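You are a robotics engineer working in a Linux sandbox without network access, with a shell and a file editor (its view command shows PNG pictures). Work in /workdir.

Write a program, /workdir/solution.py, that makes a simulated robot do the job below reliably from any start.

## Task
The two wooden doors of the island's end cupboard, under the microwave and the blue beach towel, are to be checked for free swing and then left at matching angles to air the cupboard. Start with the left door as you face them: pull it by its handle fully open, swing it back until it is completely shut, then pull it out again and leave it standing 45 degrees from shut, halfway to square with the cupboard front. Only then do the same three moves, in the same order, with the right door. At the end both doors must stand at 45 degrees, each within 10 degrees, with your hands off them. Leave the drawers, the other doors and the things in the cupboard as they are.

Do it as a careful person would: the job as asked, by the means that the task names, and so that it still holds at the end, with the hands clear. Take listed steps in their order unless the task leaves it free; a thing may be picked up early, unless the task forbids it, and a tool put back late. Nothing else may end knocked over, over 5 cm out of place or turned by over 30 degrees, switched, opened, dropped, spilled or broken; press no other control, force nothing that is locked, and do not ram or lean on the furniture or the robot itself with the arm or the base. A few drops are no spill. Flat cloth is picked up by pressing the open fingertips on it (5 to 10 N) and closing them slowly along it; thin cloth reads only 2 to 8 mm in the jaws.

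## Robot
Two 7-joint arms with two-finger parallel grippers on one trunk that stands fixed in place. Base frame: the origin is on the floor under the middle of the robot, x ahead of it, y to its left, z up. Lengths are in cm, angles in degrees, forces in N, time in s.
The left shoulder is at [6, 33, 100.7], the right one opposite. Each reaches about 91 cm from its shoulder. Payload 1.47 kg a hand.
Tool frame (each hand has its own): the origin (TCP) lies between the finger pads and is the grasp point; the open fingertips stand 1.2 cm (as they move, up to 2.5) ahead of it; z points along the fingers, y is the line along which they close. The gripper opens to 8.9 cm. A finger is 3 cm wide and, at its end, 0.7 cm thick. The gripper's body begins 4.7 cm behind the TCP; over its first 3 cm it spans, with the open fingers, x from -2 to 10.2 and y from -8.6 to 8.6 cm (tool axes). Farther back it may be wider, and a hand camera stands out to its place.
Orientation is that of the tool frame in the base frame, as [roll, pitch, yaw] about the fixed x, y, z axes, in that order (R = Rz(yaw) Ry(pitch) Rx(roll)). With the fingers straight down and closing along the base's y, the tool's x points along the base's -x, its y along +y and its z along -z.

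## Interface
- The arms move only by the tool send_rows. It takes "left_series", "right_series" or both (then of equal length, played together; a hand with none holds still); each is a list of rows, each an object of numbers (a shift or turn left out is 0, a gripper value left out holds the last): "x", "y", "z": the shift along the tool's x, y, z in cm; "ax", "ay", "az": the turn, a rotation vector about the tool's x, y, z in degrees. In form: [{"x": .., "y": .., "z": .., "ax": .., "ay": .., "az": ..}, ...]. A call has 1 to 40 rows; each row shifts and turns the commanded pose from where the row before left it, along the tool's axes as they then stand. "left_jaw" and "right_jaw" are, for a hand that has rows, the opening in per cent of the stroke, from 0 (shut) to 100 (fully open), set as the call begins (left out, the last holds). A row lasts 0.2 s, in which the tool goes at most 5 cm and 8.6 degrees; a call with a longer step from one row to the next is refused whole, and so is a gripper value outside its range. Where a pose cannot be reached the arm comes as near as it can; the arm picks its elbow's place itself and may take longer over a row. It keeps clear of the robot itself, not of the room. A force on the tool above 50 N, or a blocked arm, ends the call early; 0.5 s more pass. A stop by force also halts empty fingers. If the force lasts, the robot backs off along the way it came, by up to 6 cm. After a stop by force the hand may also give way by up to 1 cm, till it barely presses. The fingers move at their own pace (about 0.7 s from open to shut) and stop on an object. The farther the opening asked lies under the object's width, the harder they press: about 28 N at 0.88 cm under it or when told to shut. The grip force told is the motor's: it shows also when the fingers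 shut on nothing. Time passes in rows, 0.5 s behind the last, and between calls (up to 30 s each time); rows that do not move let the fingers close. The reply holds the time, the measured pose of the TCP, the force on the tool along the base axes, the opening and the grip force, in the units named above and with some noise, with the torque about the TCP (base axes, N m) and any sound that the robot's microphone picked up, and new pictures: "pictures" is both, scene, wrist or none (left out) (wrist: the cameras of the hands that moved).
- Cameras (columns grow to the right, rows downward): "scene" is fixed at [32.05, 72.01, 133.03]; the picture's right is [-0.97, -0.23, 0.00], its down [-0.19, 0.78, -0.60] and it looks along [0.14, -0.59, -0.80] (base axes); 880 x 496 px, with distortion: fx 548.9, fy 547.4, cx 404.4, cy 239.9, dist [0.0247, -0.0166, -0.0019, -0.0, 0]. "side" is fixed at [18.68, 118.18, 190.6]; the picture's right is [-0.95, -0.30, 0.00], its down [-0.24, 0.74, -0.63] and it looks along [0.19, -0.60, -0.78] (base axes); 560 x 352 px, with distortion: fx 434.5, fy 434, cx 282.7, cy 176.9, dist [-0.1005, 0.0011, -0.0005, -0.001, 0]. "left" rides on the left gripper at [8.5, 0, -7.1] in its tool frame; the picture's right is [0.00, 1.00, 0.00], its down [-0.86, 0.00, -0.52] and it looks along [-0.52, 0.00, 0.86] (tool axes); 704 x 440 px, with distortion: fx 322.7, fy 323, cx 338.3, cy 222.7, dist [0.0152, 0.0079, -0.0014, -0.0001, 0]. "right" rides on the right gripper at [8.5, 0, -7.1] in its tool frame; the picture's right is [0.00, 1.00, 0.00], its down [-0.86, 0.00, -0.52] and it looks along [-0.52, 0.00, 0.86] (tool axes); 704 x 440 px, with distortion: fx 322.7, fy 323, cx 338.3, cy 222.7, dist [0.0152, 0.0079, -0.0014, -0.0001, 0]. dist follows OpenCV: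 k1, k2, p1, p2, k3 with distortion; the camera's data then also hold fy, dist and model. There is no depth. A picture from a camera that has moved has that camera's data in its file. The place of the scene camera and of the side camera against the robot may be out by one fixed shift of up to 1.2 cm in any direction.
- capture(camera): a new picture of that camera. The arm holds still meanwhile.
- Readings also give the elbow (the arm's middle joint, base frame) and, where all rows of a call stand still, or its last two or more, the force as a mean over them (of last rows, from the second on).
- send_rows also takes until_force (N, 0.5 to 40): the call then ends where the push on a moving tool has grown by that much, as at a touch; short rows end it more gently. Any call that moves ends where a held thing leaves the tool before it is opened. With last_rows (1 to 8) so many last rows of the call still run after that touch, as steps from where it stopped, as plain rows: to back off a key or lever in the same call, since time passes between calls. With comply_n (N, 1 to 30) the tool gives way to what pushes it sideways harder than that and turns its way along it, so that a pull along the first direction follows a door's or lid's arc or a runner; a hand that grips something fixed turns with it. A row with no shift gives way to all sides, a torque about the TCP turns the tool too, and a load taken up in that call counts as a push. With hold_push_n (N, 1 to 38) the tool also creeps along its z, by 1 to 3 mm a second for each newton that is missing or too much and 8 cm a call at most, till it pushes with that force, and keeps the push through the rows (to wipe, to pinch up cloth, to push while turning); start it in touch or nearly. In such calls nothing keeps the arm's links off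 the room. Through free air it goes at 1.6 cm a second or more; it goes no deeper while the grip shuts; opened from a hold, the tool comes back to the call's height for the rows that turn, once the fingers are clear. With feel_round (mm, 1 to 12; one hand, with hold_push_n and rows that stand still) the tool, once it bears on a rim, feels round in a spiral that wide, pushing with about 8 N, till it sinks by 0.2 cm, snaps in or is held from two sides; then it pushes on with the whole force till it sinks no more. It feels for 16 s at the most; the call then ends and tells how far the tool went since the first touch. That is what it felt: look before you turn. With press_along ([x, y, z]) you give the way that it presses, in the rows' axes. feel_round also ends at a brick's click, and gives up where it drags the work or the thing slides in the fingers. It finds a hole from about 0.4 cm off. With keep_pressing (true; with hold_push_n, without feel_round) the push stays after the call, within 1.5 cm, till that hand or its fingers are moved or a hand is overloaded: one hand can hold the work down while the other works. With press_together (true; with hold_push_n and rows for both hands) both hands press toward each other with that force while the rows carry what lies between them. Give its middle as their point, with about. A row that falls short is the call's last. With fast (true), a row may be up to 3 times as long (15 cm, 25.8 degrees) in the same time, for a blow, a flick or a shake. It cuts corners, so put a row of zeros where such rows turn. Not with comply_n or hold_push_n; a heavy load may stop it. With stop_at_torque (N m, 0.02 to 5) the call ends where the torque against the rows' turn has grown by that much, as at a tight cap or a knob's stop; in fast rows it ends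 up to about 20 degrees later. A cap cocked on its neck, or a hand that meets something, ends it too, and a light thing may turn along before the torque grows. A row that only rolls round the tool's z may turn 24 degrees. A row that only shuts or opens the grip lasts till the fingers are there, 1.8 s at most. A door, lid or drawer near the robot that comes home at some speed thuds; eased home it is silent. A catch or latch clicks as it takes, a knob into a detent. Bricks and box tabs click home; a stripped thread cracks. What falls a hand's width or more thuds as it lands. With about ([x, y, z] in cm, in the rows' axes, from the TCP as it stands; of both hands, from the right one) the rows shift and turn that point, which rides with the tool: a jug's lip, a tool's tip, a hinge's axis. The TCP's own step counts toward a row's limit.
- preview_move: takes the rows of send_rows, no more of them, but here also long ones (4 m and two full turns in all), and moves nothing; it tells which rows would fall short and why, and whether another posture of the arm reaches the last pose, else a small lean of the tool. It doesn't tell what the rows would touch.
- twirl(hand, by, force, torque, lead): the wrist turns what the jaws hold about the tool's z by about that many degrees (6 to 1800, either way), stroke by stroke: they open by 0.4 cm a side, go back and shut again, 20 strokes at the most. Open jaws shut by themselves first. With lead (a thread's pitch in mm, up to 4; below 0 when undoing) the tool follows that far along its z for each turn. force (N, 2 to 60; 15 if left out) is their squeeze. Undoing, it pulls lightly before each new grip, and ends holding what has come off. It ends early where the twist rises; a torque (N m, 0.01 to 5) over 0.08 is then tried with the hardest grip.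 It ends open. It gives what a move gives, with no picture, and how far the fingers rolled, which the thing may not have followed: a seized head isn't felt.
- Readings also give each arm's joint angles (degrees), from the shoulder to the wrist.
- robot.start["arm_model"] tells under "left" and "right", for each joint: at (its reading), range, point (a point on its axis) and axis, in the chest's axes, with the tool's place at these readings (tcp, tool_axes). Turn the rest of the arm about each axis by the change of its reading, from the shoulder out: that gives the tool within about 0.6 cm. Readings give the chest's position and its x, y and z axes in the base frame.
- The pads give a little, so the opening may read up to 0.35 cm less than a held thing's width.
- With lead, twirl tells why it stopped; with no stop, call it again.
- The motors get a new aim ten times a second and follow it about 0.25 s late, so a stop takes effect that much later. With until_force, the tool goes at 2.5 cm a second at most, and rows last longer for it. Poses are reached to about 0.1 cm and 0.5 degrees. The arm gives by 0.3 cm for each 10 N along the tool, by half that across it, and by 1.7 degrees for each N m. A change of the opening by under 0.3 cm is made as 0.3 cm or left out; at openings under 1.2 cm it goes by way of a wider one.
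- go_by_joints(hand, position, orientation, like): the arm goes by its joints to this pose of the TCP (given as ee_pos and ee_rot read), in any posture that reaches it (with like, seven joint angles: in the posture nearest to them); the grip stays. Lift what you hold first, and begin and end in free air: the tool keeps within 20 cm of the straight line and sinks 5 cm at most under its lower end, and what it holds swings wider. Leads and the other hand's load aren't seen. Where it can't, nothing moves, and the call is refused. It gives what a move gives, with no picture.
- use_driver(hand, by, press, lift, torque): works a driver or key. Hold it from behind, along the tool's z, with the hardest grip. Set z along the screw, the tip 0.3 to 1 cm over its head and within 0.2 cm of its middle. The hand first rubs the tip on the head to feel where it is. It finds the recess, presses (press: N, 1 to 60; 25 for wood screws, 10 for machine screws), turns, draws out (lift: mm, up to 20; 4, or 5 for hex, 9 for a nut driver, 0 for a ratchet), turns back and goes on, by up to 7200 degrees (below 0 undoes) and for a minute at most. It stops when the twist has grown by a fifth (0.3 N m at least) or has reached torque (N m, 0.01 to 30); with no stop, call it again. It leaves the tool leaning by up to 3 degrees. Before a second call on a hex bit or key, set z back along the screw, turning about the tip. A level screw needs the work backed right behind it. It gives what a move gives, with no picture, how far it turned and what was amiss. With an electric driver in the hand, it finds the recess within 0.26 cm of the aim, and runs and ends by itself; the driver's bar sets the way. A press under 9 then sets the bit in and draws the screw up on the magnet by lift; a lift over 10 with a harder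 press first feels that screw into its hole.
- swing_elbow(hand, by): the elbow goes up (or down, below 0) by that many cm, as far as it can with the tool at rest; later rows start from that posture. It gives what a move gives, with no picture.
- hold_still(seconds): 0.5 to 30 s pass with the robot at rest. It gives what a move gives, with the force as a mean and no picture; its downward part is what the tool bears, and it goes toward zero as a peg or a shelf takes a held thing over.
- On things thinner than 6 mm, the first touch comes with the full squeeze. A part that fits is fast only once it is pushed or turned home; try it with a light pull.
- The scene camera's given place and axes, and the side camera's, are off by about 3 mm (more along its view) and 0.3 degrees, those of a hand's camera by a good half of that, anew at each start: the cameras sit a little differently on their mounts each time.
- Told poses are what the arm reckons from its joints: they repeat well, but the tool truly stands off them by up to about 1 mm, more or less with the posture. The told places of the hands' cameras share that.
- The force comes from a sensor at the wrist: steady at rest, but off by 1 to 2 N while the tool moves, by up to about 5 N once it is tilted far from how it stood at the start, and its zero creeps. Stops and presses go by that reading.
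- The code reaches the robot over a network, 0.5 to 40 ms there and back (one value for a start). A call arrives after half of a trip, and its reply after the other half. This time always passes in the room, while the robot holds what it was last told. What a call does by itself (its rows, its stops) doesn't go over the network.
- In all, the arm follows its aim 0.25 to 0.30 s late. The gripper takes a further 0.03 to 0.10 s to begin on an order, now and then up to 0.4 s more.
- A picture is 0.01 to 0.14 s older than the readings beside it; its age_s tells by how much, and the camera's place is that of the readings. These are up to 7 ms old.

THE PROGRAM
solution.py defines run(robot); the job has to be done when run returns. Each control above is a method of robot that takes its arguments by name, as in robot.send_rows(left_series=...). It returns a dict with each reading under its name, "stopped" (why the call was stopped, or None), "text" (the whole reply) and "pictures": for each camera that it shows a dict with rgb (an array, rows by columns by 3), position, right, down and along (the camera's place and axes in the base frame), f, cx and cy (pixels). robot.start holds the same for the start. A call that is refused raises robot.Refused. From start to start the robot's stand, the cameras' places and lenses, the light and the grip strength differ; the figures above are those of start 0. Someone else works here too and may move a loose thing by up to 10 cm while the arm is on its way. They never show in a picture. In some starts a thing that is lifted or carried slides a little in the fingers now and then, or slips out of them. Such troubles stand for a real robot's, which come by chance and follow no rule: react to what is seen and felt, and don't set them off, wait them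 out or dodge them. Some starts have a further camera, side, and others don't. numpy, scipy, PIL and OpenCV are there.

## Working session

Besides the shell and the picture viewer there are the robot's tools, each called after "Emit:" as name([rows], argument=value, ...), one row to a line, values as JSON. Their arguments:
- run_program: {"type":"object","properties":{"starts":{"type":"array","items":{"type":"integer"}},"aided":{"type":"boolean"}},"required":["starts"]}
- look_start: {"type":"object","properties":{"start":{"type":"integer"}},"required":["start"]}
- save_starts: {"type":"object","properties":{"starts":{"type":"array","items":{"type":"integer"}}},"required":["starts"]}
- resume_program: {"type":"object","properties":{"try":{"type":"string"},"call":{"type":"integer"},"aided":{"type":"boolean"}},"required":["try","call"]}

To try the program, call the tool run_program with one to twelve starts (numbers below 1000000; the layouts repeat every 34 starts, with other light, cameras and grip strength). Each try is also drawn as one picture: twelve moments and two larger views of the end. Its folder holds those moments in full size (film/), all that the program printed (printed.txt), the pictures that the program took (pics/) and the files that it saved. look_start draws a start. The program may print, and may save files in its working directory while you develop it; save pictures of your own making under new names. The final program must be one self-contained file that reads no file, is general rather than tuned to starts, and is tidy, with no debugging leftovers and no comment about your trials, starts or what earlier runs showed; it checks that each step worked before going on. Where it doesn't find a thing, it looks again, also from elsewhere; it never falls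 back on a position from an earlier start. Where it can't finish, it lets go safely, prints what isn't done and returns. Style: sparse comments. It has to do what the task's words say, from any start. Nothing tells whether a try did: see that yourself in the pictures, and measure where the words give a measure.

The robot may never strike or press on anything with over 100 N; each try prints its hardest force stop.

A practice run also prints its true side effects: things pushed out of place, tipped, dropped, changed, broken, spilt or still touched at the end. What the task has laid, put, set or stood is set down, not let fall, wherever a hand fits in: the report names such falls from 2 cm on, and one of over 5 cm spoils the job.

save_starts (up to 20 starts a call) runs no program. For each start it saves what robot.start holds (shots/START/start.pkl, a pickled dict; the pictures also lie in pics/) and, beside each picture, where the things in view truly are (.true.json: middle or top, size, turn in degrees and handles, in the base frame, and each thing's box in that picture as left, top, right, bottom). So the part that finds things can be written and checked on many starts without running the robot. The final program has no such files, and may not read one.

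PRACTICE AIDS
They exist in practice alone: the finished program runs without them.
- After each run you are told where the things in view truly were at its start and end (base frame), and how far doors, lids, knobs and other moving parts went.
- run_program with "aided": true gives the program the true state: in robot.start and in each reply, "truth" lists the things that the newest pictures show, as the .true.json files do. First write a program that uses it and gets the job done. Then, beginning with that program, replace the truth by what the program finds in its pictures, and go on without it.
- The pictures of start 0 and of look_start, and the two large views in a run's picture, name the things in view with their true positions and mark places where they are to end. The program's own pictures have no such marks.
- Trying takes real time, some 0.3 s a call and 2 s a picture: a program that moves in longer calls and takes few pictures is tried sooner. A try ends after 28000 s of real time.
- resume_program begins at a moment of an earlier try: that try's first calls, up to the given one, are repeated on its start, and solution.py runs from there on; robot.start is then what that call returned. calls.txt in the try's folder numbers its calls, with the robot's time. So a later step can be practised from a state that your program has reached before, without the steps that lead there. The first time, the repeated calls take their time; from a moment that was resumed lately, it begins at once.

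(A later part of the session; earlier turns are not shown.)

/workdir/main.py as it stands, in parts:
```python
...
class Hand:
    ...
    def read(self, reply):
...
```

```bash
cd /workdir; cat > show.py <<'E'
import sys,re
L=open(sys.argv[1]+'/log.txt').read().replace('\n      miss',' miss').split('\n')
a,b=(int(sys.argv[2]),int(sys.argv[3])) if len(sys.argv)>2 else (0,999)
for l in L:
    if l and a<=int(l.split()[0])<=b:
        l=re.sub(r' T=\[.*?\]','',l).replace(', ',',').replace('send ','').replace(' M=6.0','').replace('| heard: ','')
        if 'capt' not in l: print(l[:230])
E
python show.py runs/014_start5 44 99; echo; python show.py runs/014_start3 18 44
```

```text
44 l n=18  t=83 p=[41.0,21.4,86.0] F=[-0.4,-0.1,0.1] gap=4.03/8.88 q=[-37,8,18,167,110,81,-86] L=45.9 R=0.0 miss [-0.01,0.06,0.03] turn [-0.1,-0.2,-0.0]
45 r n=1 [45] t=84 p=[46.1,-42.0,68.0] F=[0.7,0.2,1.0] gap=4.0/4.03 q=[-48,35,15,141,114,45,0] L=45.9 R=0.0
46 r n=13  t=88 p=[68.8,-8.4,62.1] F=[0.7,0.2,1.5] gap=4.0/4.03 q=[-6,71,27,92,162,37,-20] L=45.9 R=0.0 tw=[89.3,0.0,87.8][70.9,-33.9,55.3] miss [0.22,-0.07,-0.12] turn [-0.1,0.1,0.1]
47 r n=18 [4] t=91 p=[71.3,-6.9,60.8] F=[-0.1,-0.1,1.6] gap=4.0/4.03 q=[-3,76,26,81,161,33,-19] STOP row 15c L=45.9 R=-0.0 tw=[89.3,0.0,87.8][71.1,-33.8,55.3] miss [-0.79,-0.64,0.46] turn [-0.1,0.1,-0.0]
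48 r n=1 [0] t=92 p=[71.3,-6.9,60.8] F=[0.3,0.6,1.9] gap=1.59/4.03 q=[-3,76,26,81,161,33,-19] L=45.9 R=0.0 tw=[89.3,0.0,87.8][71.0,-33.8,55.3]
49 r n=6  t=94 p=[68.6,-7.2,60.8] F=[3.2,-1.8,1.4] gap=1.59/4.03 q=[-5,73,26,89,159,37,-19] L=45.9 R=4.1 tw=[89.2,0.0,87.8][70.7,-33.8,55.3] miss [0.01,-0.17,0.04] turn [-0.2,-0.2,-0.4]
50 r n=4  t=95 p=[60.9,-9.3,60.8] F=[2.4,-2.3,2.2] gap=1.55/4.03 q=[-12,67,26,107,148,44,-18] L=45.9 R=16.1 tw=[88.1,0.2,88.3][66.5,-30.9,56.6] miss [0.04,-0.11,0.02] turn [-0.1,-0.3,-0.3]
51 r n=4  t=97 p=[53.8,-13.0,60.8] F=[3.4,-2.8,2.7] gap=1.52/4.03 q=[-19,63,24,120,134,49,-17] L=45.9 R=28.3 miss [0.01,-0.1,0.02] turn [0.1,-0.4,0.0]
52 r n=4  t=98 p=[47.6,-18.1,60.8] F=[4.1,-2.8,4.0] gap=1.44/4.03 q=[-26,59,19,129,119,53,-15] L=45.9 R=40.3 miss [0.02,-0.05,0.02] turn [-0.2,-0.2,-0.4]
53 l n=1 [100] t=99 p=[41.1,21.4,86.0] F=[-0.2,0.2,0.3] gap=8.88/1.44 q=[-37,8,18,167,110,81,-86] L=45.9 R=40.3
54 l n=6  t=101 p=[43.1,4.3,93.1] F=[-0.6,0.6,0.0] gap=8.88/1.44 q=[-8,-16,45,158,163,44,-69] L=45.9 R=40.3 tw=[86.5,0.0,89.5][54.7,-22.7,66.8] miss [-0.05,0.02,0.06] turn [0.0,-0.1,0.2]
56 l n=4  t=102 p=[43.2,4.2,81.1] F=[-0.8,0.3,0.2] gap=8.88/1.44 q=[-12,37,32,155,150,88,-110] L=45.9 R=40.3 tw=[86.5,0.0,89.5][54.7,-22.7,66.8] miss [0.05,-0.05,0.09] turn [-0.1,-0.1,0.2]
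58 l n=2  t=103 p=[43.9,0.3,83.0] F=[-0.6,0.2,-0.2] gap=8.88/1.44 q=[-8,33,33,151,152,82,-115] L=45.9 R=40.3 tw=[86.5,0.0,89.5][54.7,-22.7,66.8] miss [0.04,0.02,-0.02] turn [-0.3,-0.1,0.0]
59 l n=6  t=105 p=[49.1,-6.0,83.0] F=[-0.4,0.3,0.2] gap=8.88/1.44 q=[-1,39,34,136,157,73,-116] L=45.9 R=40.3 tw=[86.5,0.0,89.5][54.7,-22.7,66.8] miss [0.0,-0.06,0.04] turn [-0.0,-0.1,-0.1]
60 l n=1 [0] t=107 p=[49.1,-6.0,83.0] F=[-0.5,0.0,0.6] gap=0.33/1.44 q=[-1,39,34,136,157,73,-116] L=45.9 R=40.3 tw=[86.6,0.1,89.5][53.9,-21.3,68.8]
61 l n=5  t=109 p=[46.6,-4.6,92.4] F=[-0.4,0.2,-0.1] gap=0.33/1.44 q=[-11,16,48,146,164,65,-95] L=45.9 R=40.4 tw=[86.3,0.2,90.1][51.9,-21.9,69.9] miss [0.05,0.07,-0.05] turn [-0.1,0.1,0.1]
62 r n=5  t=110 p=[42.6,-24.3,60.8] F=[4.9,-2.2,1.5] gap=1.37/0.33 q=[-31,57,11,132,100,56,-11] L=45.9 R=52.4 tw=[86.0,0.0,90.3][46.3,-23.3,74.6] miss [-0.02,0.01,-0.03] turn [-0.2,-0.2,-0.3]
63 r n=4  t=112 p=[39.1,-31.5,60.8] F=[3.3,-0.9,1.7] gap=1.26/0.33 q=[-35,56,3,130,81,62,-6] L=45.9 R=64.5 tw=[85.9,-0.1,90.4][38.9,-28.8,82.7] miss [-0.03,0.01,-0.02] turn [-0.3,-0.2,-0.6]
64 r n=4  t=113 p=[37.2,-39.2,60.8] F=[1.5,0.9,2.3] gap=1.18/0.33 q=[-37,58,-5,121,64,70,0] L=45.9 R=76.4 tw=[86.3,0.3,90.1][51.0,-22.5,70.2] miss [0.01,0.14,-0.03] turn [0.1,-0.0,0.5]
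65 r n=5  t=114 p=[36.8,-47.2,60.8] F=[0.5,1.4,2.5] gap=1.29/0.33 q=[-40,62,-10,105,51,79,5] L=45.9 R=88.5 tw=[86.3,0.2,90.1][48.5,-24.0,70.7] miss [0.03,0.05,-0.01] turn [-0.4,0.3,0.6]
66 r n=40 [8] t=121 p=[38.0,-54.9,60.8] F=[0.8,1.3,1.5] gap=1.33/0.33 q=[-44,72,-12,82,41,92,9] STOP row 29c L=45.9 R=100.0 tw=[86.3,0.2,90.1][49.8,-23.1,70.2] miss [-1.33,4.16,0.02] turn [-0.0,0.3,-4.7]
67 r n=35 [11.207431642295335] t=122 p=[38.1,-54.9,60.8] F=[1.2,0.8,1.1] gap=1.33/0.33 q=[-44,72,-12,82,41,92,9] STOP row 6 c L=45.9 R=100.0 tw=[86.3,0.2,90.1][49.8,-23.0,70.2] miss [-2.86,7.48,0.02] turn [-0.1,0.1,-9.4]
68 r n=5  t=124 p=[36.7,-46.1,60.9] F=[2.4,0.5,1.5] gap=1.26/0.33 q=[-41,61,-9,109,52,77,4] L=45.9 R=86.7 tw=[86.3,0.2,90.1][50.4,-22.7,70.2] miss [-0.01,0.06,0.03] turn [-0.7,0.0,0.5]
69 r n=5  t=126 p=[37.4,-37.4,60.8] F=[0.8,-0.1,5.5] gap=1.18/0.33 q=[-38,56,-2,124,67,66,-1] L=45.9 R=73.7 tw=[86.4,0.3,90.1][51.4,-22.4,70.2] miss [-0.07,-0.08,0.01] turn [-0.2,-0.1,-0.2]
70 r n=5  t=127 p=[40.2,-29.0,60.8] F=[-0.5,-0.1,5.6] gap=1.29/0.33 q=[-35,56,7,132,87,58,-8] L=45.9 R=60.5 tw=[86.4,0.3,90.1][52.6,-22.2,70.5] miss [-0.11,0.02,-0.05] turn [-0.5,-0.1,-0.9]
71 r n=5  t=129 p=[44.8,-21.4,60.8] F=[-2.4,1.8,3.6] gap=1.41/0.33 q=[-30,58,17,131,108,53,-14] L=45.9 R=47.2 tw=[86.5,0.4,90.2][54.0,-22.3,71.1] miss [-0.08,0.13,-0.11] turn [-0.3,-0.1,-0.2]
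72 r n=5  t=130 p=[50.9,-15.1,60.8] F=[-1.6,2.5,1.0] gap=1.44/0.33 q=[-24,62,24,124,128,49,-17] L=45.9 R=34.1 tw=[86.7,0.5,90.3][59.6,-18.0,72.9] miss [-0.07,0.15,-0.13] turn [-0.3,-0.1,-0.3]
73 r n=5  t=132 p=[58.3,-10.3,60.8] F=[-2.0,3.2,-0.5] gap=1.52/0.33 q=[-15,66,27,112,144,45,-19] L=45.9 R=21.0 tw=[86.8,0.5,90.5][65.5,-12.3,80.2] miss [-0.07,0.19,-0.11] turn [-0.3,-0.0,-0.2]
74 r n=5  t=133 p=[66.5,-7.4,60.8] F=[-0.8,3.7,-0.6] gap=1.55/0.33 q=[-7,72,27,94,157,39,-19] L=45.9 R=7.9 tw=[86.9,0.6,90.5][72.2,-9.7,87.5] miss [-0.14,0.18,-0.09] turn [-0.2,-0.2,-0.2]
75 r n=34 [12] t=140 p=[71.8,-6.6,60.8] F=[-1.0,0.5,1.1] gap=1.59/0.33 q=[-1,76,26,80,165,33,-19] STOP row 32c click L=45.9 R=-0.0 tw=[86.6,0.4,90.2][60.1,-15.7,71.9] miss [-1.43,0.1,-0.05] turn [-0.2,0.6,1.2]
76 r n=8  t=142 p=[68.6,-7.0,60.9] F=[2.1,3.3,-0.4] gap=1.59/0.33 q=[-5,73,26,89,158,37,-18] L=45.9 R=4.7 tw=[86.5,0.3,90.1][57.9,-17.6,70.5] miss [0.03,0.17,-0.02] turn [0.3,-0.2,-0.1]
77 r n=5  t=144 p=[59.8,-9.6,60.9] F=[-0.2,3.8,1.3] gap=1.52/0.33 q=[-13,67,27,109,146,45,-18] L=45.9 R=18.5 tw=[86.3,0.2,90.1][51.5,-21.9,69.8] miss [-0.11,0.03,0.0] turn [-0.2,-0.2,-0.1]
78 r n=5  t=145 p=[52.0,-14.2,60.9] F=[0.2,1.5,3.1] gap=1.48/0.33 q=[-21,62,23,123,130,50,-16] L=45.9 R=32.0 tw=[86.3,0.2,90.1][51.9,-21.6,69.8] miss [0.03,-0.04,0.01] turn [0.2,-0.1,-0.1]
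79 r n=5  t=147 p=[45.3,-20.6,60.9] F=[2.3,-0.2,1.0] gap=1.41/0.33 q=[-28,58,16,131,111,54,-14] L=45.9 R=46.0 tw=[86.1,0.1,90.2][48.2,-23.4,71.4] miss [0.03,-0.14,0.01] turn [-0.0,-0.3,-0.2]
80 l n=12  t=150 p=[61.1,-1.6,79.0] F=[-0.3,0.6,0.8] gap=0.33/1.41 q=[-4,44,32,112,147,34,-93] L=45.9 R=46.0 tw=[87.8,0.4,89.1][46.2,-20.1,84.3] miss [0.06,-0.02,-0.01] turn [-0.1,0.1,-0.1]
81 l n=1 [60] t=151 p=[61.2,-1.6,79.0] F=[-0.5,0.6,0.6] gap=5.33/1.37 q=[-4,44,32,112,147,34,-93] L=45.9 R=46.0 tw=[87.8,0.3,89.0][46.1,-20.3,84.5]
82 l n=12  t=154 p=[45.1,13.3,86.9] F=[-0.2,0.3,0.0] gap=5.33/1.37 q=[-28,4,35,161,134,67,-80] L=45.9 R=46.0 miss [0.03,-0.04,-0.09] turn [0.1,0.2,0.3]
83 l n=5  t=156 p=[38.9,1.2,93.0] F=[-0.6,0.4,1.1] gap=5.33/1.37 q=[-6,-23,54,160,174,42,-68] L=45.9 R=46.0 miss [-0.01,0.02,0.02] turn [0.0,-0.1,0.1]
85 l n=4  t=157 p=[39.0,1.2,91.8] F=[0.1,0.2,0.7] gap=5.33/1.37 q=[-23,-34,75,161,175,48,-54] | left hand out of reach,approached as far as the arm can: row 1 (row 1: joint 5 at its end (1 is at the shoulder); short L=45.9 R=46.0 

18 l n=18 [4] t=30 p=[76.2,11.3,60.3] F=[-1.6,-0.1,-0.6] gap=3.95/8.88 q=[-4,82,26,68,148,25,-8] STOP row 15c L=-0.0 R=0.0 tw=[94.3,10.2,87.8][75.9,-24.0,55.2] miss [-0.99,0.56,0.39] turn [0.1,0.2,-0.1]
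19 l n=1 [0] t=31 p=[76.4,11.2,60.4] F=[-0.7,-2.0,1.6] gap=1.6/8.88 q=[-4,82,26,68,149,25,-8] L=0.0 R=0.0 tw=[94.3,10.2,87.8][75.9,-24.0,55.2]
20 l n=6  t=33 p=[73.7,11.6,60.5] F=[1.0,-0.9,-0.4] gap=1.6/8.88 q=[-7,78,26,77,148,30,-10] L=4.0 R=0.0 tw=[94.3,10.2,87.8][75.9,-24.0,55.2] miss [0.02,0.0,0.06] turn [-0.1,-0.3,0.3]
21 l n=5  t=35 p=[64.7,14.2,60.5] F=[-0.6,-0.1,-0.5] gap=1.55/8.88 q=[-17,70,26,100,135,39,-10] L=18.1 R=0.0 tw=[94.5,10.2,87.8][79.2,-23.9,55.3] miss [0.01,0.02,0.08] turn [-0.1,-0.3,0.1]
22 l n=5  t=36 p=[56.6,18.9,60.5] F=[-0.1,2.1,1.6] gap=1.48/8.88 q=[-26,64,24,115,120,45,-9] L=32.2 R=0.0 miss [0.03,-0.01,0.11] turn [0.0,-0.2,0.5]
23 l n=5  t=38 p=[49.8,25.5,60.5] F=[0.5,1.5,3.0] gap=1.4/8.88 q=[-33,60,17,122,100,51,-4] L=46.3 R=0.0 miss [0.07,-0.01,0.08] turn [0.2,-0.1,0.3]
24 l n=5  t=39 p=[44.9,33.7,60.5] F=[4.4,2.9,-0.4] gap=1.27/8.88 q=[-38,58,7,122,79,59,2] L=60.7 R=0.0 miss [0.04,0.12,0.06] turn [0.3,-0.1,0.4]
25 l n=5  t=41 p=[42.1,42.6,60.5] F=[5.1,1.3,0.1] gap=1.2/8.88 q=[-42,61,-1,110,60,70,7] L=74.7 R=0.0 miss [0.11,-0.01,0.02] turn [-0.1,-0.2,0.4]
26 l n=5  t=43 p=[41.6,51.7,60.5] F=[6.4,-0.9,0.4] gap=1.27/8.88 q=[-45,69,-6,89,47,84,13] L=88.3 R=0.0 miss [0.16,-0.33,0.03] turn [-0.2,0.1,-0.5]
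27 l n=40 [8] t=49 p=[42.8,59.2,60.5] F=[1.5,-1.3,0.0] gap=1.32/8.88 q=[-50,84,-6,57,39,101,20] STOP row 29c L=99.7 R=0.0 miss [-1.33,-4.59,-0.0] turn [-0.9,0.3,5.2]
28 l n=35 [11.079766909515874] t=51 p=[42.8,59.1,60.5] F=[3.2,-1.4,-0.4] gap=1.32/8.88 q=[-50,84,-6,58,39,100,20] STOP row 6 c L=99.5 R=0.0 miss [-2.75,-7.71,-0.0] turn [-0.8,0.2,10.2]
29 l n=5  t=52 p=[41.6,50.5,60.5] F=[0.1,-0.3,3.6] gap=1.27/8.88 q=[-45,67,-5,93,48,81,13] L=86.7 R=0.0 miss [0.01,0.15,-0.01] turn [0.3,0.2,-0.1]
30 l n=5  t=54 p=[42.3,41.8,60.5] F=[-3.5,0.1,3.9] gap=1.2/8.88 q=[-42,60,0,112,61,68,7] L=73.6 R=0.0 miss [-0.14,0.15,-0.06] turn [0.0,-0.1,0.6]
31 l n=5  t=56 p=[45.0,33.3,60.5] F=[-5.9,-0.6,2.9] gap=1.27/8.88 q=[-39,58,9,122,79,57,2] L=60.4 R=0.0 miss [-0.17,0.01,-0.12] turn [0.5,0.2,0.5]
32 l n=5  t=57 p=[49.6,25.8,60.5] F=[-6.4,-2.6,2.5] gap=1.35/8.88 q=[-35,60,18,123,99,49,-4] L=47.3 R=0.0 miss [-0.18,-0.06,-0.14] turn [0.4,0.1,0.7]
33 l n=5  t=59 p=[55.8,19.5,60.5] F=[-5.8,-4.1,-1.7] gap=1.45/8.88 q=[-28,64,24,116,118,44,-9] L=34.2 R=0.0 miss [-0.19,-0.09,-0.21] turn [0.3,0.3,0.3]
34 l n=5  t=60 p=[63.3,14.6,60.4] F=[-4.1,-5.1,-1.4] gap=1.52/8.88 q=[-19,69,27,103,134,39,-11] L=20.9 R=0.0 tw=[94.3,10.2,87.8][76.2,-24.0,55.2] miss [-0.06,-0.17,-0.21] turn [0.0,0.1,0.6]
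35 l n=5  t=62 p=[71.7,11.8,60.5] F=[-2.0,-6.2,-3.0] gap=1.55/8.88 q=[-9,76,27,82,146,31,-10] L=7.6 R=0.0 tw=[94.3,10.2,87.8][75.8,-24.0,55.2] miss [0.08,-0.14,-0.18] turn [-0.3,0.3,0.5]
36 l n=34 [12] t=66 p=[74.9,11.2,60.5] F=[-1.1,0.3,0.6] gap=1.6/8.88 q=[-5,80,26,73,149,28,-9] STOP row 20c L=2.9 R=-0.0 tw=[94.4,10.2,87.9][75.5,-22.1,55.8] miss [-3.43,0.26,-0.15] turn [-0.2,0.3,-3.9]
37 l n=10 [38] t=69 p=[76.7,11.0,60.5] F=[0.3,-2.6,-5.3] gap=1.6/8.88 q=[-3,82,25,66,151,25,-9] click L=0.1 R=-0.0 tw=[94.6,10.1,87.8][75.1,-22.8,55.6] miss [-0.07,-0.07,-0.17] turn [0.1,0.0,0.2]
38 l n=7  t=71 p=[73.7,11.4,60.4] F=[1.0,-1.5,-4.5] gap=1.6/8.88 q=[-6,78,26,77,148,30,-10] L=4.6 R=0.0 tw=[94.3,10.0,87.8][76.4,-23.8,55.3] miss [0.06,-0.02,-0.13] turn [-0.0,-0.3,0.3]
39 l n=5  t=72 p=[64.8,14.0,60.5] F=[-0.8,0.2,-5.6] gap=1.52/8.88 q=[-16,70,26,100,137,39,-10] L=18.4 R=0.0 tw=[94.3,10.0,87.8][75.8,-23.8,55.3] miss [-0.01,0.06,-0.05] turn [-0.0,-0.3,0.4]
40 l n=5  t=74 p=[56.8,18.6,60.5] F=[0.6,2.3,-0.6] gap=1.45/8.88 q=[-26,64,24,115,120,45,-9] L=32.4 R=0.0 miss [-0.0,0.13,0.06] turn [-0.0,-0.1,0.3]
41 l n=5  t=76 p=[50.2,25.0,60.5] F=[3.1,3.4,-0.3] gap=1.35/8.88 q=[-32,60,17,122,101,51,-4] L=46.2 R=0.0 miss [0.09,0.14,0.06] turn [0.0,-0.1,0.2]
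42 l n=1 [45] t=78 p=[50.2,25.1,60.5] F=[-0.8,0.4,-0.5] gap=4.0/8.88 q=[-32,60,17,122,101,51,-4] L=46.0 R=0.0
43 l n=6  t=80 p=[45.2,32.6,64.7] F=[-0.9,0.4,-0.6] gap=4.05/8.88 q=[-40,49,11,132,89,57,0] L=46.0 R=0.0 miss [-0.08,-0.06,0.04] turn [0.1,-0.2,-0.0]
44 l n=18  t=84 p=[46.1,30.9,86.0] F=[-0.7,0.4,-1.4] gap=4.05/8.88 q=[-44,16,11,152,95,81,-78] L=46.0 R=0.0 miss [-0.03,-0.03,-0.02] turn [0.1,-0.0,0.2]
```

View /workdir/runs/014_start3/film.png

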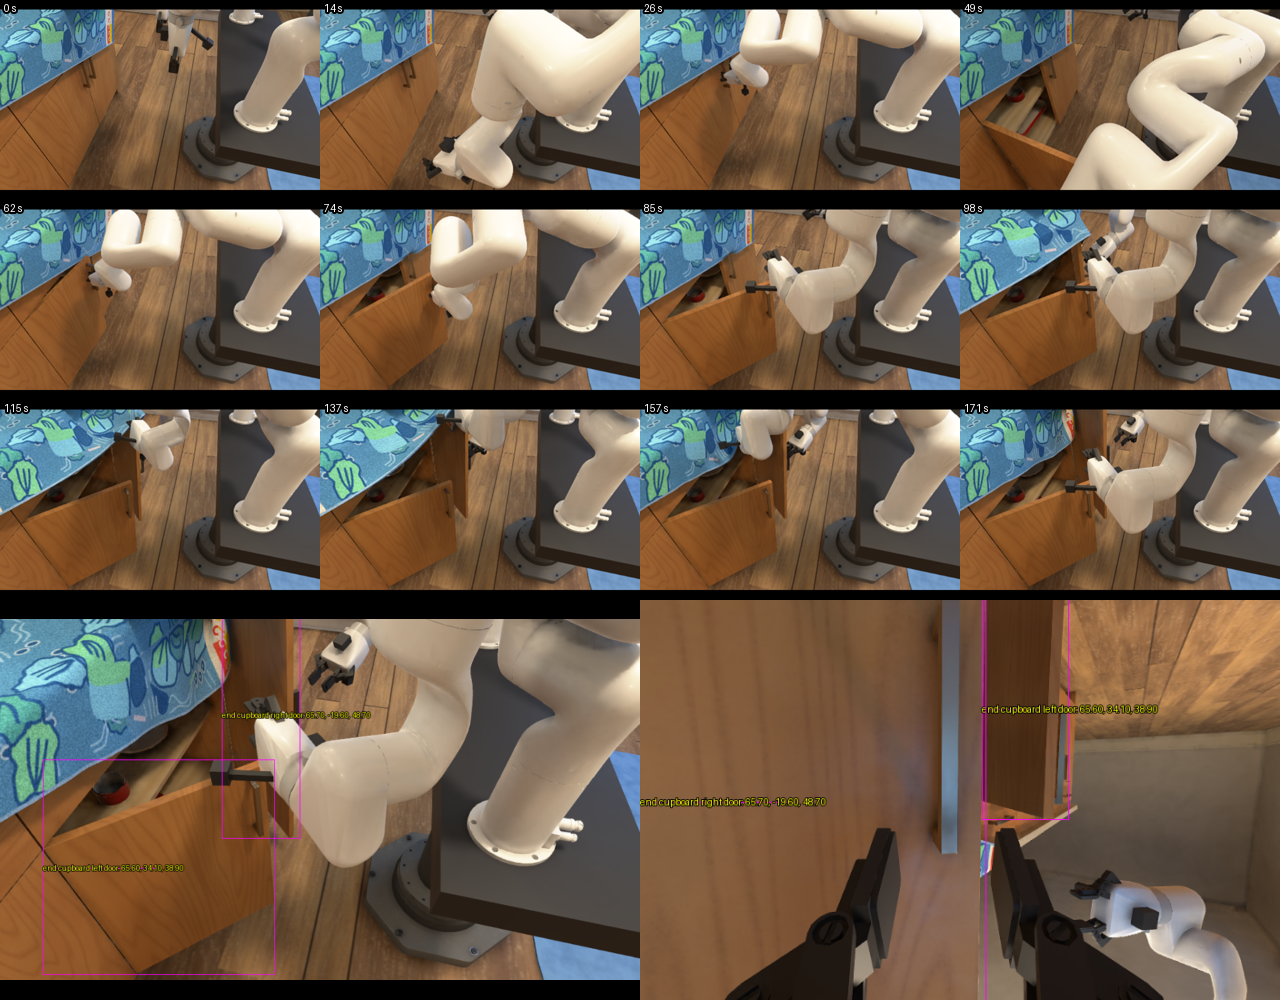

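```bash
cd /workdir && cat main.py
```

```text
"""Swing each door of the end cupboard open and shut, left then right, and leave both at 45 degrees.

The towel hangs in front of the right door and would be shut in by it, so the left hand holds its
hem up meanwhile. Lengths are in cm, angles in degrees, forces in N.
"""
import cv2
import numpy as np
from scipy import ndimage
from scipy.spatial.transform import Rotation

UP = np.array([0.0, 0.0, 1.0])
AIRING_ANGLE = 45
HEM_ANGLE = 40  # the right door holds the towel's hem out at this angle
BAR = 1.2
SEAM_HEIGHTS = np.arange(43, 48.0)
PINCH = 0.9  # from the TCP to the bar's axis when a fingertip meets the door
HANDLE_JAW = 45
GIVE = np.array([0.015, 0.015, 0.03])  # cm per N along the tool's axes
SIGN = {'left': 1, 'right': -1}
POSTURE = [-47, 38, 13, 138, 108, 46, 5]  # elbow up, with room in the wrist for a whole swing

# Poses to look from, as for the left hand: x, y, z, heading, pitch.
READY = (46, 42, 68, -30, 35)
LOOKOUTS = [
    [('left', (46, 50, 65, -25, 37)), ('left', (51, 34, 64, -13, 37)), ('left', (55, 20, 65, -32, 35)),
     ('right', READY), ('right', (54, 22, 66, -30, 35))],
    [('left', (48, 44, 62, -18, 35)), ('left', (50, 30, 62, -20, 35)), ('right', (48, 32, 63, -25, 35))],
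    [('left', (45, 56, 64, -35, 40)), ('left', (53, 26, 62, -38, 30)), ('right', (55, 16, 63, -40, 30))],
]


class Unfinished(Exception):
    pass


def spin(angle):
    return Rotation.from_euler('z', angle, degrees=True).as_matrix()


def tool(heading, pitch, roll=0):
    """Fingers along the heading and pitched down; unrolled, the camera is underneath."""
    return Rotation.from_euler('ZYZ', [heading, 90 + pitch, roll], degrees=True).as_matrix()


def steps(start, end, size):
    return np.linspace(start, end, int(np.ceil(abs(end - start) / size)) + 1)[1:]


# ---------------------------------------------------------------- seeing

def project(view, points):
    d = points - view['position']
    depth = np.maximum(d @ view['along'], 1e-3)
    x = np.clip(d @ view['right'] / depth, -2, 2)
    y = np.clip(d @ view['down'] / depth, -2, 2)
    k1, k2, p1, p2, k3 = view.get('dist', np.zeros(5))
    r2 = x * x + y * y
    k = np.clip(1 + r2 * (k1 + r2 * (k2 + r2 * k3)), 0.7, None)
    u = x * k + 2 * p1 * x * y + p2 * (r2 + 2 * x * x)
    v = y * k + 2 * p2 * x * y + p1 * (r2 + 2 * y * y)
    return view['cx'] + view['f'] * u, view['cy'] + view.get('fy', view['f']) * v


def sample(view, image, points):
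    """The image's values at points in the room; nan outside the picture."""
    u, v = project(view, points)
    return ndimage.map_coordinates(image, [v, u], order=1, cval=np.nan)


def grid(first, second, a, b):
    return (np.asarray(a)[:, None, None] * first + np.asarray(b)[:, None] * second).reshape(-1, 3)


def uprights(spots, heights):
    return spots[:, None] + heights[:, None] * UP


def log_colours(view):
    return np.log(cv2.GaussianBlur(view['rgb'].astype(np.float32), (0, 0), 0.8) + 8)


def dark_lines(view):
    grey = cv2.blur(log_colours(view).mean(2), (1, 5))
    return cv2.morphologyEx(grey, cv2.MORPH_BLACKHAT, np.ones((1, 11)))


def upright_edges(view):
    return np.linalg.norm(np.gradient(cv2.blur(log_colours(view), (1, 5)), axis=1), axis=2)


def agreement(readings, needed):
    """The geometric mean of the readings, or 0 where too few of them exist."""
    seen = np.isfinite(readings).sum(0)
    mean = np.nansum(np.log(np.array(readings) + 0.01), 0) / np.maximum(seen, 1)
    return np.where(seen >= needed, np.exp(mean), 0)


def find_seam(views, centre, depth, width, needed):
    """The foot of the dark upright line, within a patch of floor, that the views best agree on."""
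    def score(spots, images):
        readings = []
        for view, image in zip(views, images):
            dark = sample(view, image, uprights(spots, SEAM_HEIGHTS)).mean(1)
            ahead, aside, _ = (spots - view['position']).T
            readings.append(np.where(np.abs(aside) < 1.5 * ahead, dark, np.nan))
        return agreement(readings, needed)

    x, y, _ = np.eye(3)
    lines = [dark_lines(view) for view in views]
    spots = centre + grid(x, y, np.arange(-depth, depth, 0.25), np.arange(-width, width, 0.25))
    rough = spots[score(spots, [ndimage.maximum_filter(im, (1, 3)) for im in lines]).argmax()]
    spots = rough + grid(x, y, np.arange(-2, 2, 0.04), np.arange(-1, 1, 0.04))
    fine = score(spots, lines)
    return spots[fine.argmax()] if fine.max() > 0.17 else None


def find_bars(views, middle, left, out):
    """Two upright bars mirrored about a seam: stand-off, distance from the seam, grip height."""
    edges = [upright_edges(view) for view in views]
    across = middle + np.arange(-0.8, 0.8, 0.04)[:, None] * left
    centres = []
    for view in views:
        dark = sample(view, dark_lines(view), uprights(across, SEAM_HEIGHTS)).mean(1)
        centres.append(across[np.nanargmax(dark)] if np.isfinite(dark).any() else middle)

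    def score(sizes, heights, sides):
        readings = []
        for view, edge, centre in zip(views, edges, centres):
            for side in sides:
                axis = centre + sizes @ [out, side * left, UP]
                near = np.sign((view['position'] - axis) @ left)[:, None]
                for corner in (out + left, out - left, near * left - out):
                    readings.append(sample(view, edge, uprights(axis + corner * BAR / 2, heights)))
        return agreement(readings, 6 * len(sides))

    sizes = grid(*np.eye(3)[:2], np.arange(1.5, 5, 0.1), np.arange(2, 8, 0.1))
    pair = ndimage.uniform_filter1d(score(sizes, np.arange(40, 80.0), (1, -1)), 11, axis=1).max(1)
    best = sizes[[pair.argmax()]]
    heights = np.arange(35, 85, 0.2)
    runs, count = ndimage.label(ndimage.median_filter(score(best, heights, (1,))[0], 9) > pair.max() / 2)
    if count == 0 or pair.max() < 2 * np.median(pair):
        return None
    foot, head = heights[runs == np.bincount(runs)[1:].argmax() + 1][[0, -1]]
    return (*best[0, :2], foot + 0.62 * (head - foot)) if 10 < head - foot < 25 else None


def find_doors(views):
    """For each side the hinge and the grip point on the handle, and the front's outward normal."""
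    middle = find_seam(views, np.array([78.0, 0, 0]), 18, 25, 3)
    outer = None if middle is None else find_seam(views, middle + [0, 43, 0], 8, 15, 2)
    if outer is None:
        return None
    width = np.linalg.norm(outer - middle)
    left = (outer - middle) / width
    out = np.cross(UP, left)
    bars = find_bars(views, middle, left, out)
    if bars is None:
        return None
    stand_off, spacing, height = bars
    return {side: (middle + sign * (width - 0.4) * left,
                   middle + stand_off * out + sign * spacing * left + height * UP, out)
            for side, sign in SIGN.items()}


def find_hem(views, corner, along):
    """Where the towel's lower edge, blue over wood, crosses an upright plane near a door's corner."""
    spots = corner + grid(along, UP, np.arange(-3, 12, 0.1), np.arange(74, 91, 0.1))
    readings = []
    for view in views:
        colours = log_colours(view)
        blue = cv2.GaussianBlur(np.clip(colours[..., 2] - colours[..., 0] + 0.6, 0, 0.8) / 0.8, (0, 0), 4)
        readings.append(sample(view, blue, spots + UP / 2) - sample(view, blue, spots - UP / 2))
    score = agreement(np.clip(readings, 0, None), len(views))
    return spots[score.argmax()] if score.max() > 0.55 else None


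# ---------------------------------------------------------------- moving

class Hand:
    """One arm. Rows are reckoned from the commanded pose, which is kept in self.aim."""

    def __init__(self, robot, side):
        self.robot, self.side = robot, side
        self.bias = 0
        self.read(robot.start)
        self.aim = self.pose

    def read(self, reply):
        def get(name):
            return np.array(reply[f'{self.side}_{name}'], float)

        self.pose = get('ee_pos'), Rotation.from_euler('xyz', get('ee_rot'), degrees=True).as_matrix()
        self.wrench = np.array([get('wrist_force'), get('wrist_torque')])
        self.force, self.torque = self.wrench - self.bias
        self.gap = float(get('finger_gap'))
        self.text = reply['text']

    def path(self, way, step):
        poses = [self.aim]
        for position, axes in way:
            start, start_axes = poses[-1]
            turn = Rotation.from_matrix(start_axes.T @ axes).as_rotvec()
            count = int(max(np.linalg.norm(position - start) / step, np.degrees(np.linalg.norm(turn)) / 7)) + 1
            poses += [(start + (position - start) * f, start_axes @ Rotation.from_rotvec(turn * f).as_matrix())
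                      for f in np.arange(1, count + 1) / count]
        return poses

    def move(self, way, step=3.5, **options):
        """Go through the poses; True if a force stopped the hand on the way."""
        poses = self.path(way, step)
        for first in range(0, len(poses) - 1, 40):
            part = poses[first:first + 41]
            rows = []
            for (p0, r0), (p1, r1) in zip(part, part[1:]):
                row = [*r0.T @ (p1 - p0), *Rotation.from_matrix(r0.T @ r1).as_rotvec(degrees=True)]
                rows.append(dict(zip(('x', 'y', 'z', 'ax', 'ay', 'az'), map(float, row))))
            reply = self.robot.send_rows(**{f'{self.side}_series': rows}, **options)
            self.settle(reply, part[-1])
            if reply['stopped']:
                return True
        return False

    def settle(self, reply, aim):
        """Pull the record of the commanded pose toward the measured one, less what the arm gives."""
        self.read(reply)
        position, axes = self.pose
        slack = position - axes @ (GIVE * (self.force @ axes))
        turn = Rotation.from_matrix(axes @ aim[1].T).as_rotvec() - np.radians(1.7 * self.torque)
        trust = 1 if reply['stopped'] or np.linalg.norm(slack - aim[0]) > 1 else 0.3
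        self.aim = aim[0] + trust * (slack - aim[0]), Rotation.from_rotvec(trust * turn).as_matrix() @ aim[1]

    def travel(self, *way):
        if self.move(way) or np.linalg.norm(self.pose[0] - way[-1][0]) > 2:
            raise Unfinished(f'the {self.side} hand could not get to {np.round(way[-1][0])}')
        self.bias = self.wrench

    def jaw(self, opening):
        self.read(self.robot.send_rows(**{f'{self.side}_series': [{}], f'{self.side}_jaw': opening}))

    def look(self):
        return self.robot.capture(camera=self.side)['pictures'][self.side]

    def mirrored(self, x, y, z, heading, pitch):
        sign = SIGN[self.side]
        return np.array([x, sign * y, z], float), tool(sign * heading, pitch)

    def draw_in(self):
        """Come back to where the wrist can turn over without sweeping the furniture."""
        (x, y, z), axes = self.aim
        self.move([(np.array([min(x, 42), y, z]), axes), (np.array([40, SIGN[self.side] * 42, 74]), axes)])

    def turn_over(self):
        position, axes = self.mirrored(*READY)
        reply = self.robot.go_by_joints(
            hand=self.side, position=position.tolist(), like=POSTURE,
            orientation=Rotation.from_matrix(axes).as_euler('xyz', degrees=True).tolist())
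        self.settle(reply, (position, axes))


class Door:
    """A door, and the hand that works it by its handle."""

    def __init__(self, hand, hinge, grip, out):
        self.hand, self.name, self.sign = hand, f'the {hand.side} door', SIGN[hand.side]
        self.hinge, self.out = hinge, out
        self.height = grip[2]
        self.radius = np.linalg.norm((grip - hinge)[:2])
        self.spoke = (grip - hinge) * [1, 1, 0] / self.radius
        self.facing = np.degrees(np.arctan2(-out[1], -out[0]))
        self.angle, self.pinch, self.drag = 0.0, PINCH, 0.0
        self.held = False

    def turned(self, vector, angle):
        return spin(-self.sign * angle) @ vector

    def grip_pose(self, angle, back):
        # The hand leans about the bar as the door opens, which keeps the wrist within its range.
        lean = np.interp(angle, [0, 40, 100], [30, 15, -10])
        axes = tool(self.facing - self.sign * (angle + lean), 25)
        bar = self.hinge + self.radius * self.turned(self.spoke, angle) + self.height * UP
        return bar - back * axes[:, 2], axes

    def angle_of(self, pose):
        spoke = pose[0] + self.pinch * pose[1][:, 2] - self.hinge
        angle = np.arctan2(np.cross(self.spoke, spoke)[2], self.spoke @ spoke)
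        return -self.sign * np.degrees(angle)

    def take(self):
        hand = self.hand
        hand.jaw(HANDLE_JAW)
        hand.travel(self.grip_pose(self.angle, 12), self.grip_pose(self.angle, 4.5))
        hand.move([self.grip_pose(self.angle, 0)], step=0.25, until_force=4)
        bar, axes = self.grip_pose(self.angle, 0)
        self.pinch = (bar - hand.aim[0]) @ axes[:, 2]
        self.held = True
        hand.jaw(0)
        if self.pinch > PINCH + 1 or not self.gripped():
            self.let_go()
        return self.held

    def gripped(self):
        return 0.7 * BAR < self.hand.gap < 1.8 * BAR

    def follow(self, target, size, **options):
        """Carry the handle along its arc, then ease off whatever strains the hinge."""
        hand = self.hand
        way = [self.grip_pose(a, self.pinch) for a in steps(self.angle_of(hand.aim), target, size)]
        stopped = hand.move(way, **options)
        if not self.gripped():
            raise Unfinished(f'the handle of {self.name} slipped out of the fingers')
        self.angle = self.angle_of(hand.pose)
        force = hand.force
        spoke = self.turned(self.spoke, self.angle)
        self.radius += 0.012 * force @ spoke
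        self.height += 0.012 * force[2]
        self.load = abs(np.cross(spoke, force)[2])
        return stopped

    def swing(self, target):
        if self.angle < 2:
            self.follow(4, 0.7)
        for angle in steps(self.angle, target, 15):
            if self.follow(angle, 3) or abs(self.angle - angle) > 4:
                raise Unfinished(f'{self.name} sticks at {self.angle:.0f} degrees')
        self.drag = self.load

    def open_fully(self):
        self.swing(88)
        self.follow(106, 0.46, until_force=8)
        for _ in range(4):
            before = self.angle
            if self.follow(before + 12, 0.35, until_force=float(min(self.drag + 10, 40))) and self.angle < before + 1:
                return
        raise Unfinished(f'{self.name} came to no stop')

    def shut(self):
        self.swing(7)
        clicked = False
        for target, force in ((-3, 12), (-0.7, 38), (-3, 15), (-4, 35)):
            stopped = self.follow(target, 0.3, until_force=force)
            clicked = clicked or 'click' in self.hand.text
            if (clicked and self.angle < (1.2 if stopped else 0)) or (stopped and self.angle < 0.2):
                return True
        return False

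    def let_go(self):
        if self.held:
            self.held = False
            self.hand.jaw(HANDLE_JAW)
            position, axes = self.hand.aim
            self.hand.move([(position - 10 * axes[:, 2], axes)], step=2)


class Towel:
    """The flap that hangs before the right door, and the hand that holds it up."""

    def __init__(self, hand, door):
        self.hand, self.door = hand, door
        self.left = np.cross(door.out, UP)
        self.middle = door.hinge + (door.radius + 3.5) * self.left
        self.heading = door.facing - 50
        self.held = False

    def wait_aside(self):
        position, axes = self.hand.aim
        self.hand.travel((position * [1, 1, 0] + 82 * UP, axes),
                         (self.middle + 34 * self.door.out + 24 * self.left + 86 * UP, tool(self.heading, 5, 90)))

    def find(self, shift=0):
        """The point of the hem that stands out beside the open door's top corner."""
        door = self.door
        along = door.turned(self.left, door.angle)
        corner = door.hinge + door.turned(self.middle - door.hinge - 5 * door.out, door.angle)
        views = []
        for height, pitch in ((93, 15), (81, 0)):
            position = corner + (16 + shift) * along - (2 + shift) * door.turned(door.out, door.angle)
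            self.hand.travel((position + height * UP, tool(self.heading + 5, pitch, 90)))
            views.append(self.hand.look())
        return find_hem(views, corner, along)

    def lift(self):
        hand = self.hand
        axes = tool(self.heading, 0, 100)
        ahead = axes[:, 2]
        for shift in (0, 3, -2):
            hand.jaw(100)
            hem = self.find(shift)
            if hem is None:
                continue
            hand.travel((hem - 7 * ahead, axes))
            hand.move([(hem + 1.2 * ahead, axes)], step=1.5)
            hand.jaw(0)
            self.level = hem[2]
            if self.gripped():
                hand.move([(hem - 0.5 * ahead + 1.5 * self.door.out + 9.5 * UP, tool(self.heading, 0, 90))], step=2)
            self.held = self.gripped()
            if self.held:
                break
            hand.jaw(100)
            hand.move([(hand.aim[0] - 8 * ahead, hand.aim[1])])
        return self.held

    def gripped(self):
        return self.hand.gap > 0.1

    def lower(self):
        """Draw the flap off the door's top and let it hang before the cupboard."""
        if not self.held:
            return
        way = [(self.middle + out * self.door.out + left * self.left + (self.level + rise) * UP,
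                tool(self.heading, pitch, 90))
               for out, left, rise, pitch in ((24, 0, 6, 5), (18, 2, 0, 15), (14, 1, -4, 20), (30, 16, 4, 10))]
        self.hand.move(way[:-1], step=2)
        self.held = False
        self.hand.jaw(60)
        self.hand.move(way[-1:], step=2)


# ---------------------------------------------------------------- the job

def survey(hands):
    views = []
    for lookouts in LOOKOUTS:
        for side, place in lookouts:
            hands[side].travel(hands[side].mirrored(*place))
            views.append(hands[side].look())
        found = find_doors(views)
        if found:
            hands['right'].travel(hands['right'].mirrored(*READY))
            return {side: Door(hands[side], *found[side]) for side in hands}
    raise Unfinished('the doors and their handles were not found')


def run(robot):
    hands = {side: Hand(robot, side) for side in SIGN}
    for hand in hands.values():
        hand.draw_in()
    for hand in hands.values():
        hand.turn_over()
    doors = survey(hands)
    left, right = doors['left'], doors['right']
    towel = Towel(hands['left'], right)
    print(left.take(), left.pinch)
    left.open_fully()
    print(left.shut(), left.angle)
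    left.swing(AIRING_ANGLE)
    left.let_go()
    towel.wait_aside()
    print(right.take(), right.pinch)
    right.swing(HEM_ANGLE)
    print(towel.lift())
    right.open_fully()
    print(right.shut(), right.angle)
    right.swing(AIRING_ANGLE)
    towel.lower()
    print(towel.find())
    towel.wait_aside()
    right.let_go()
```

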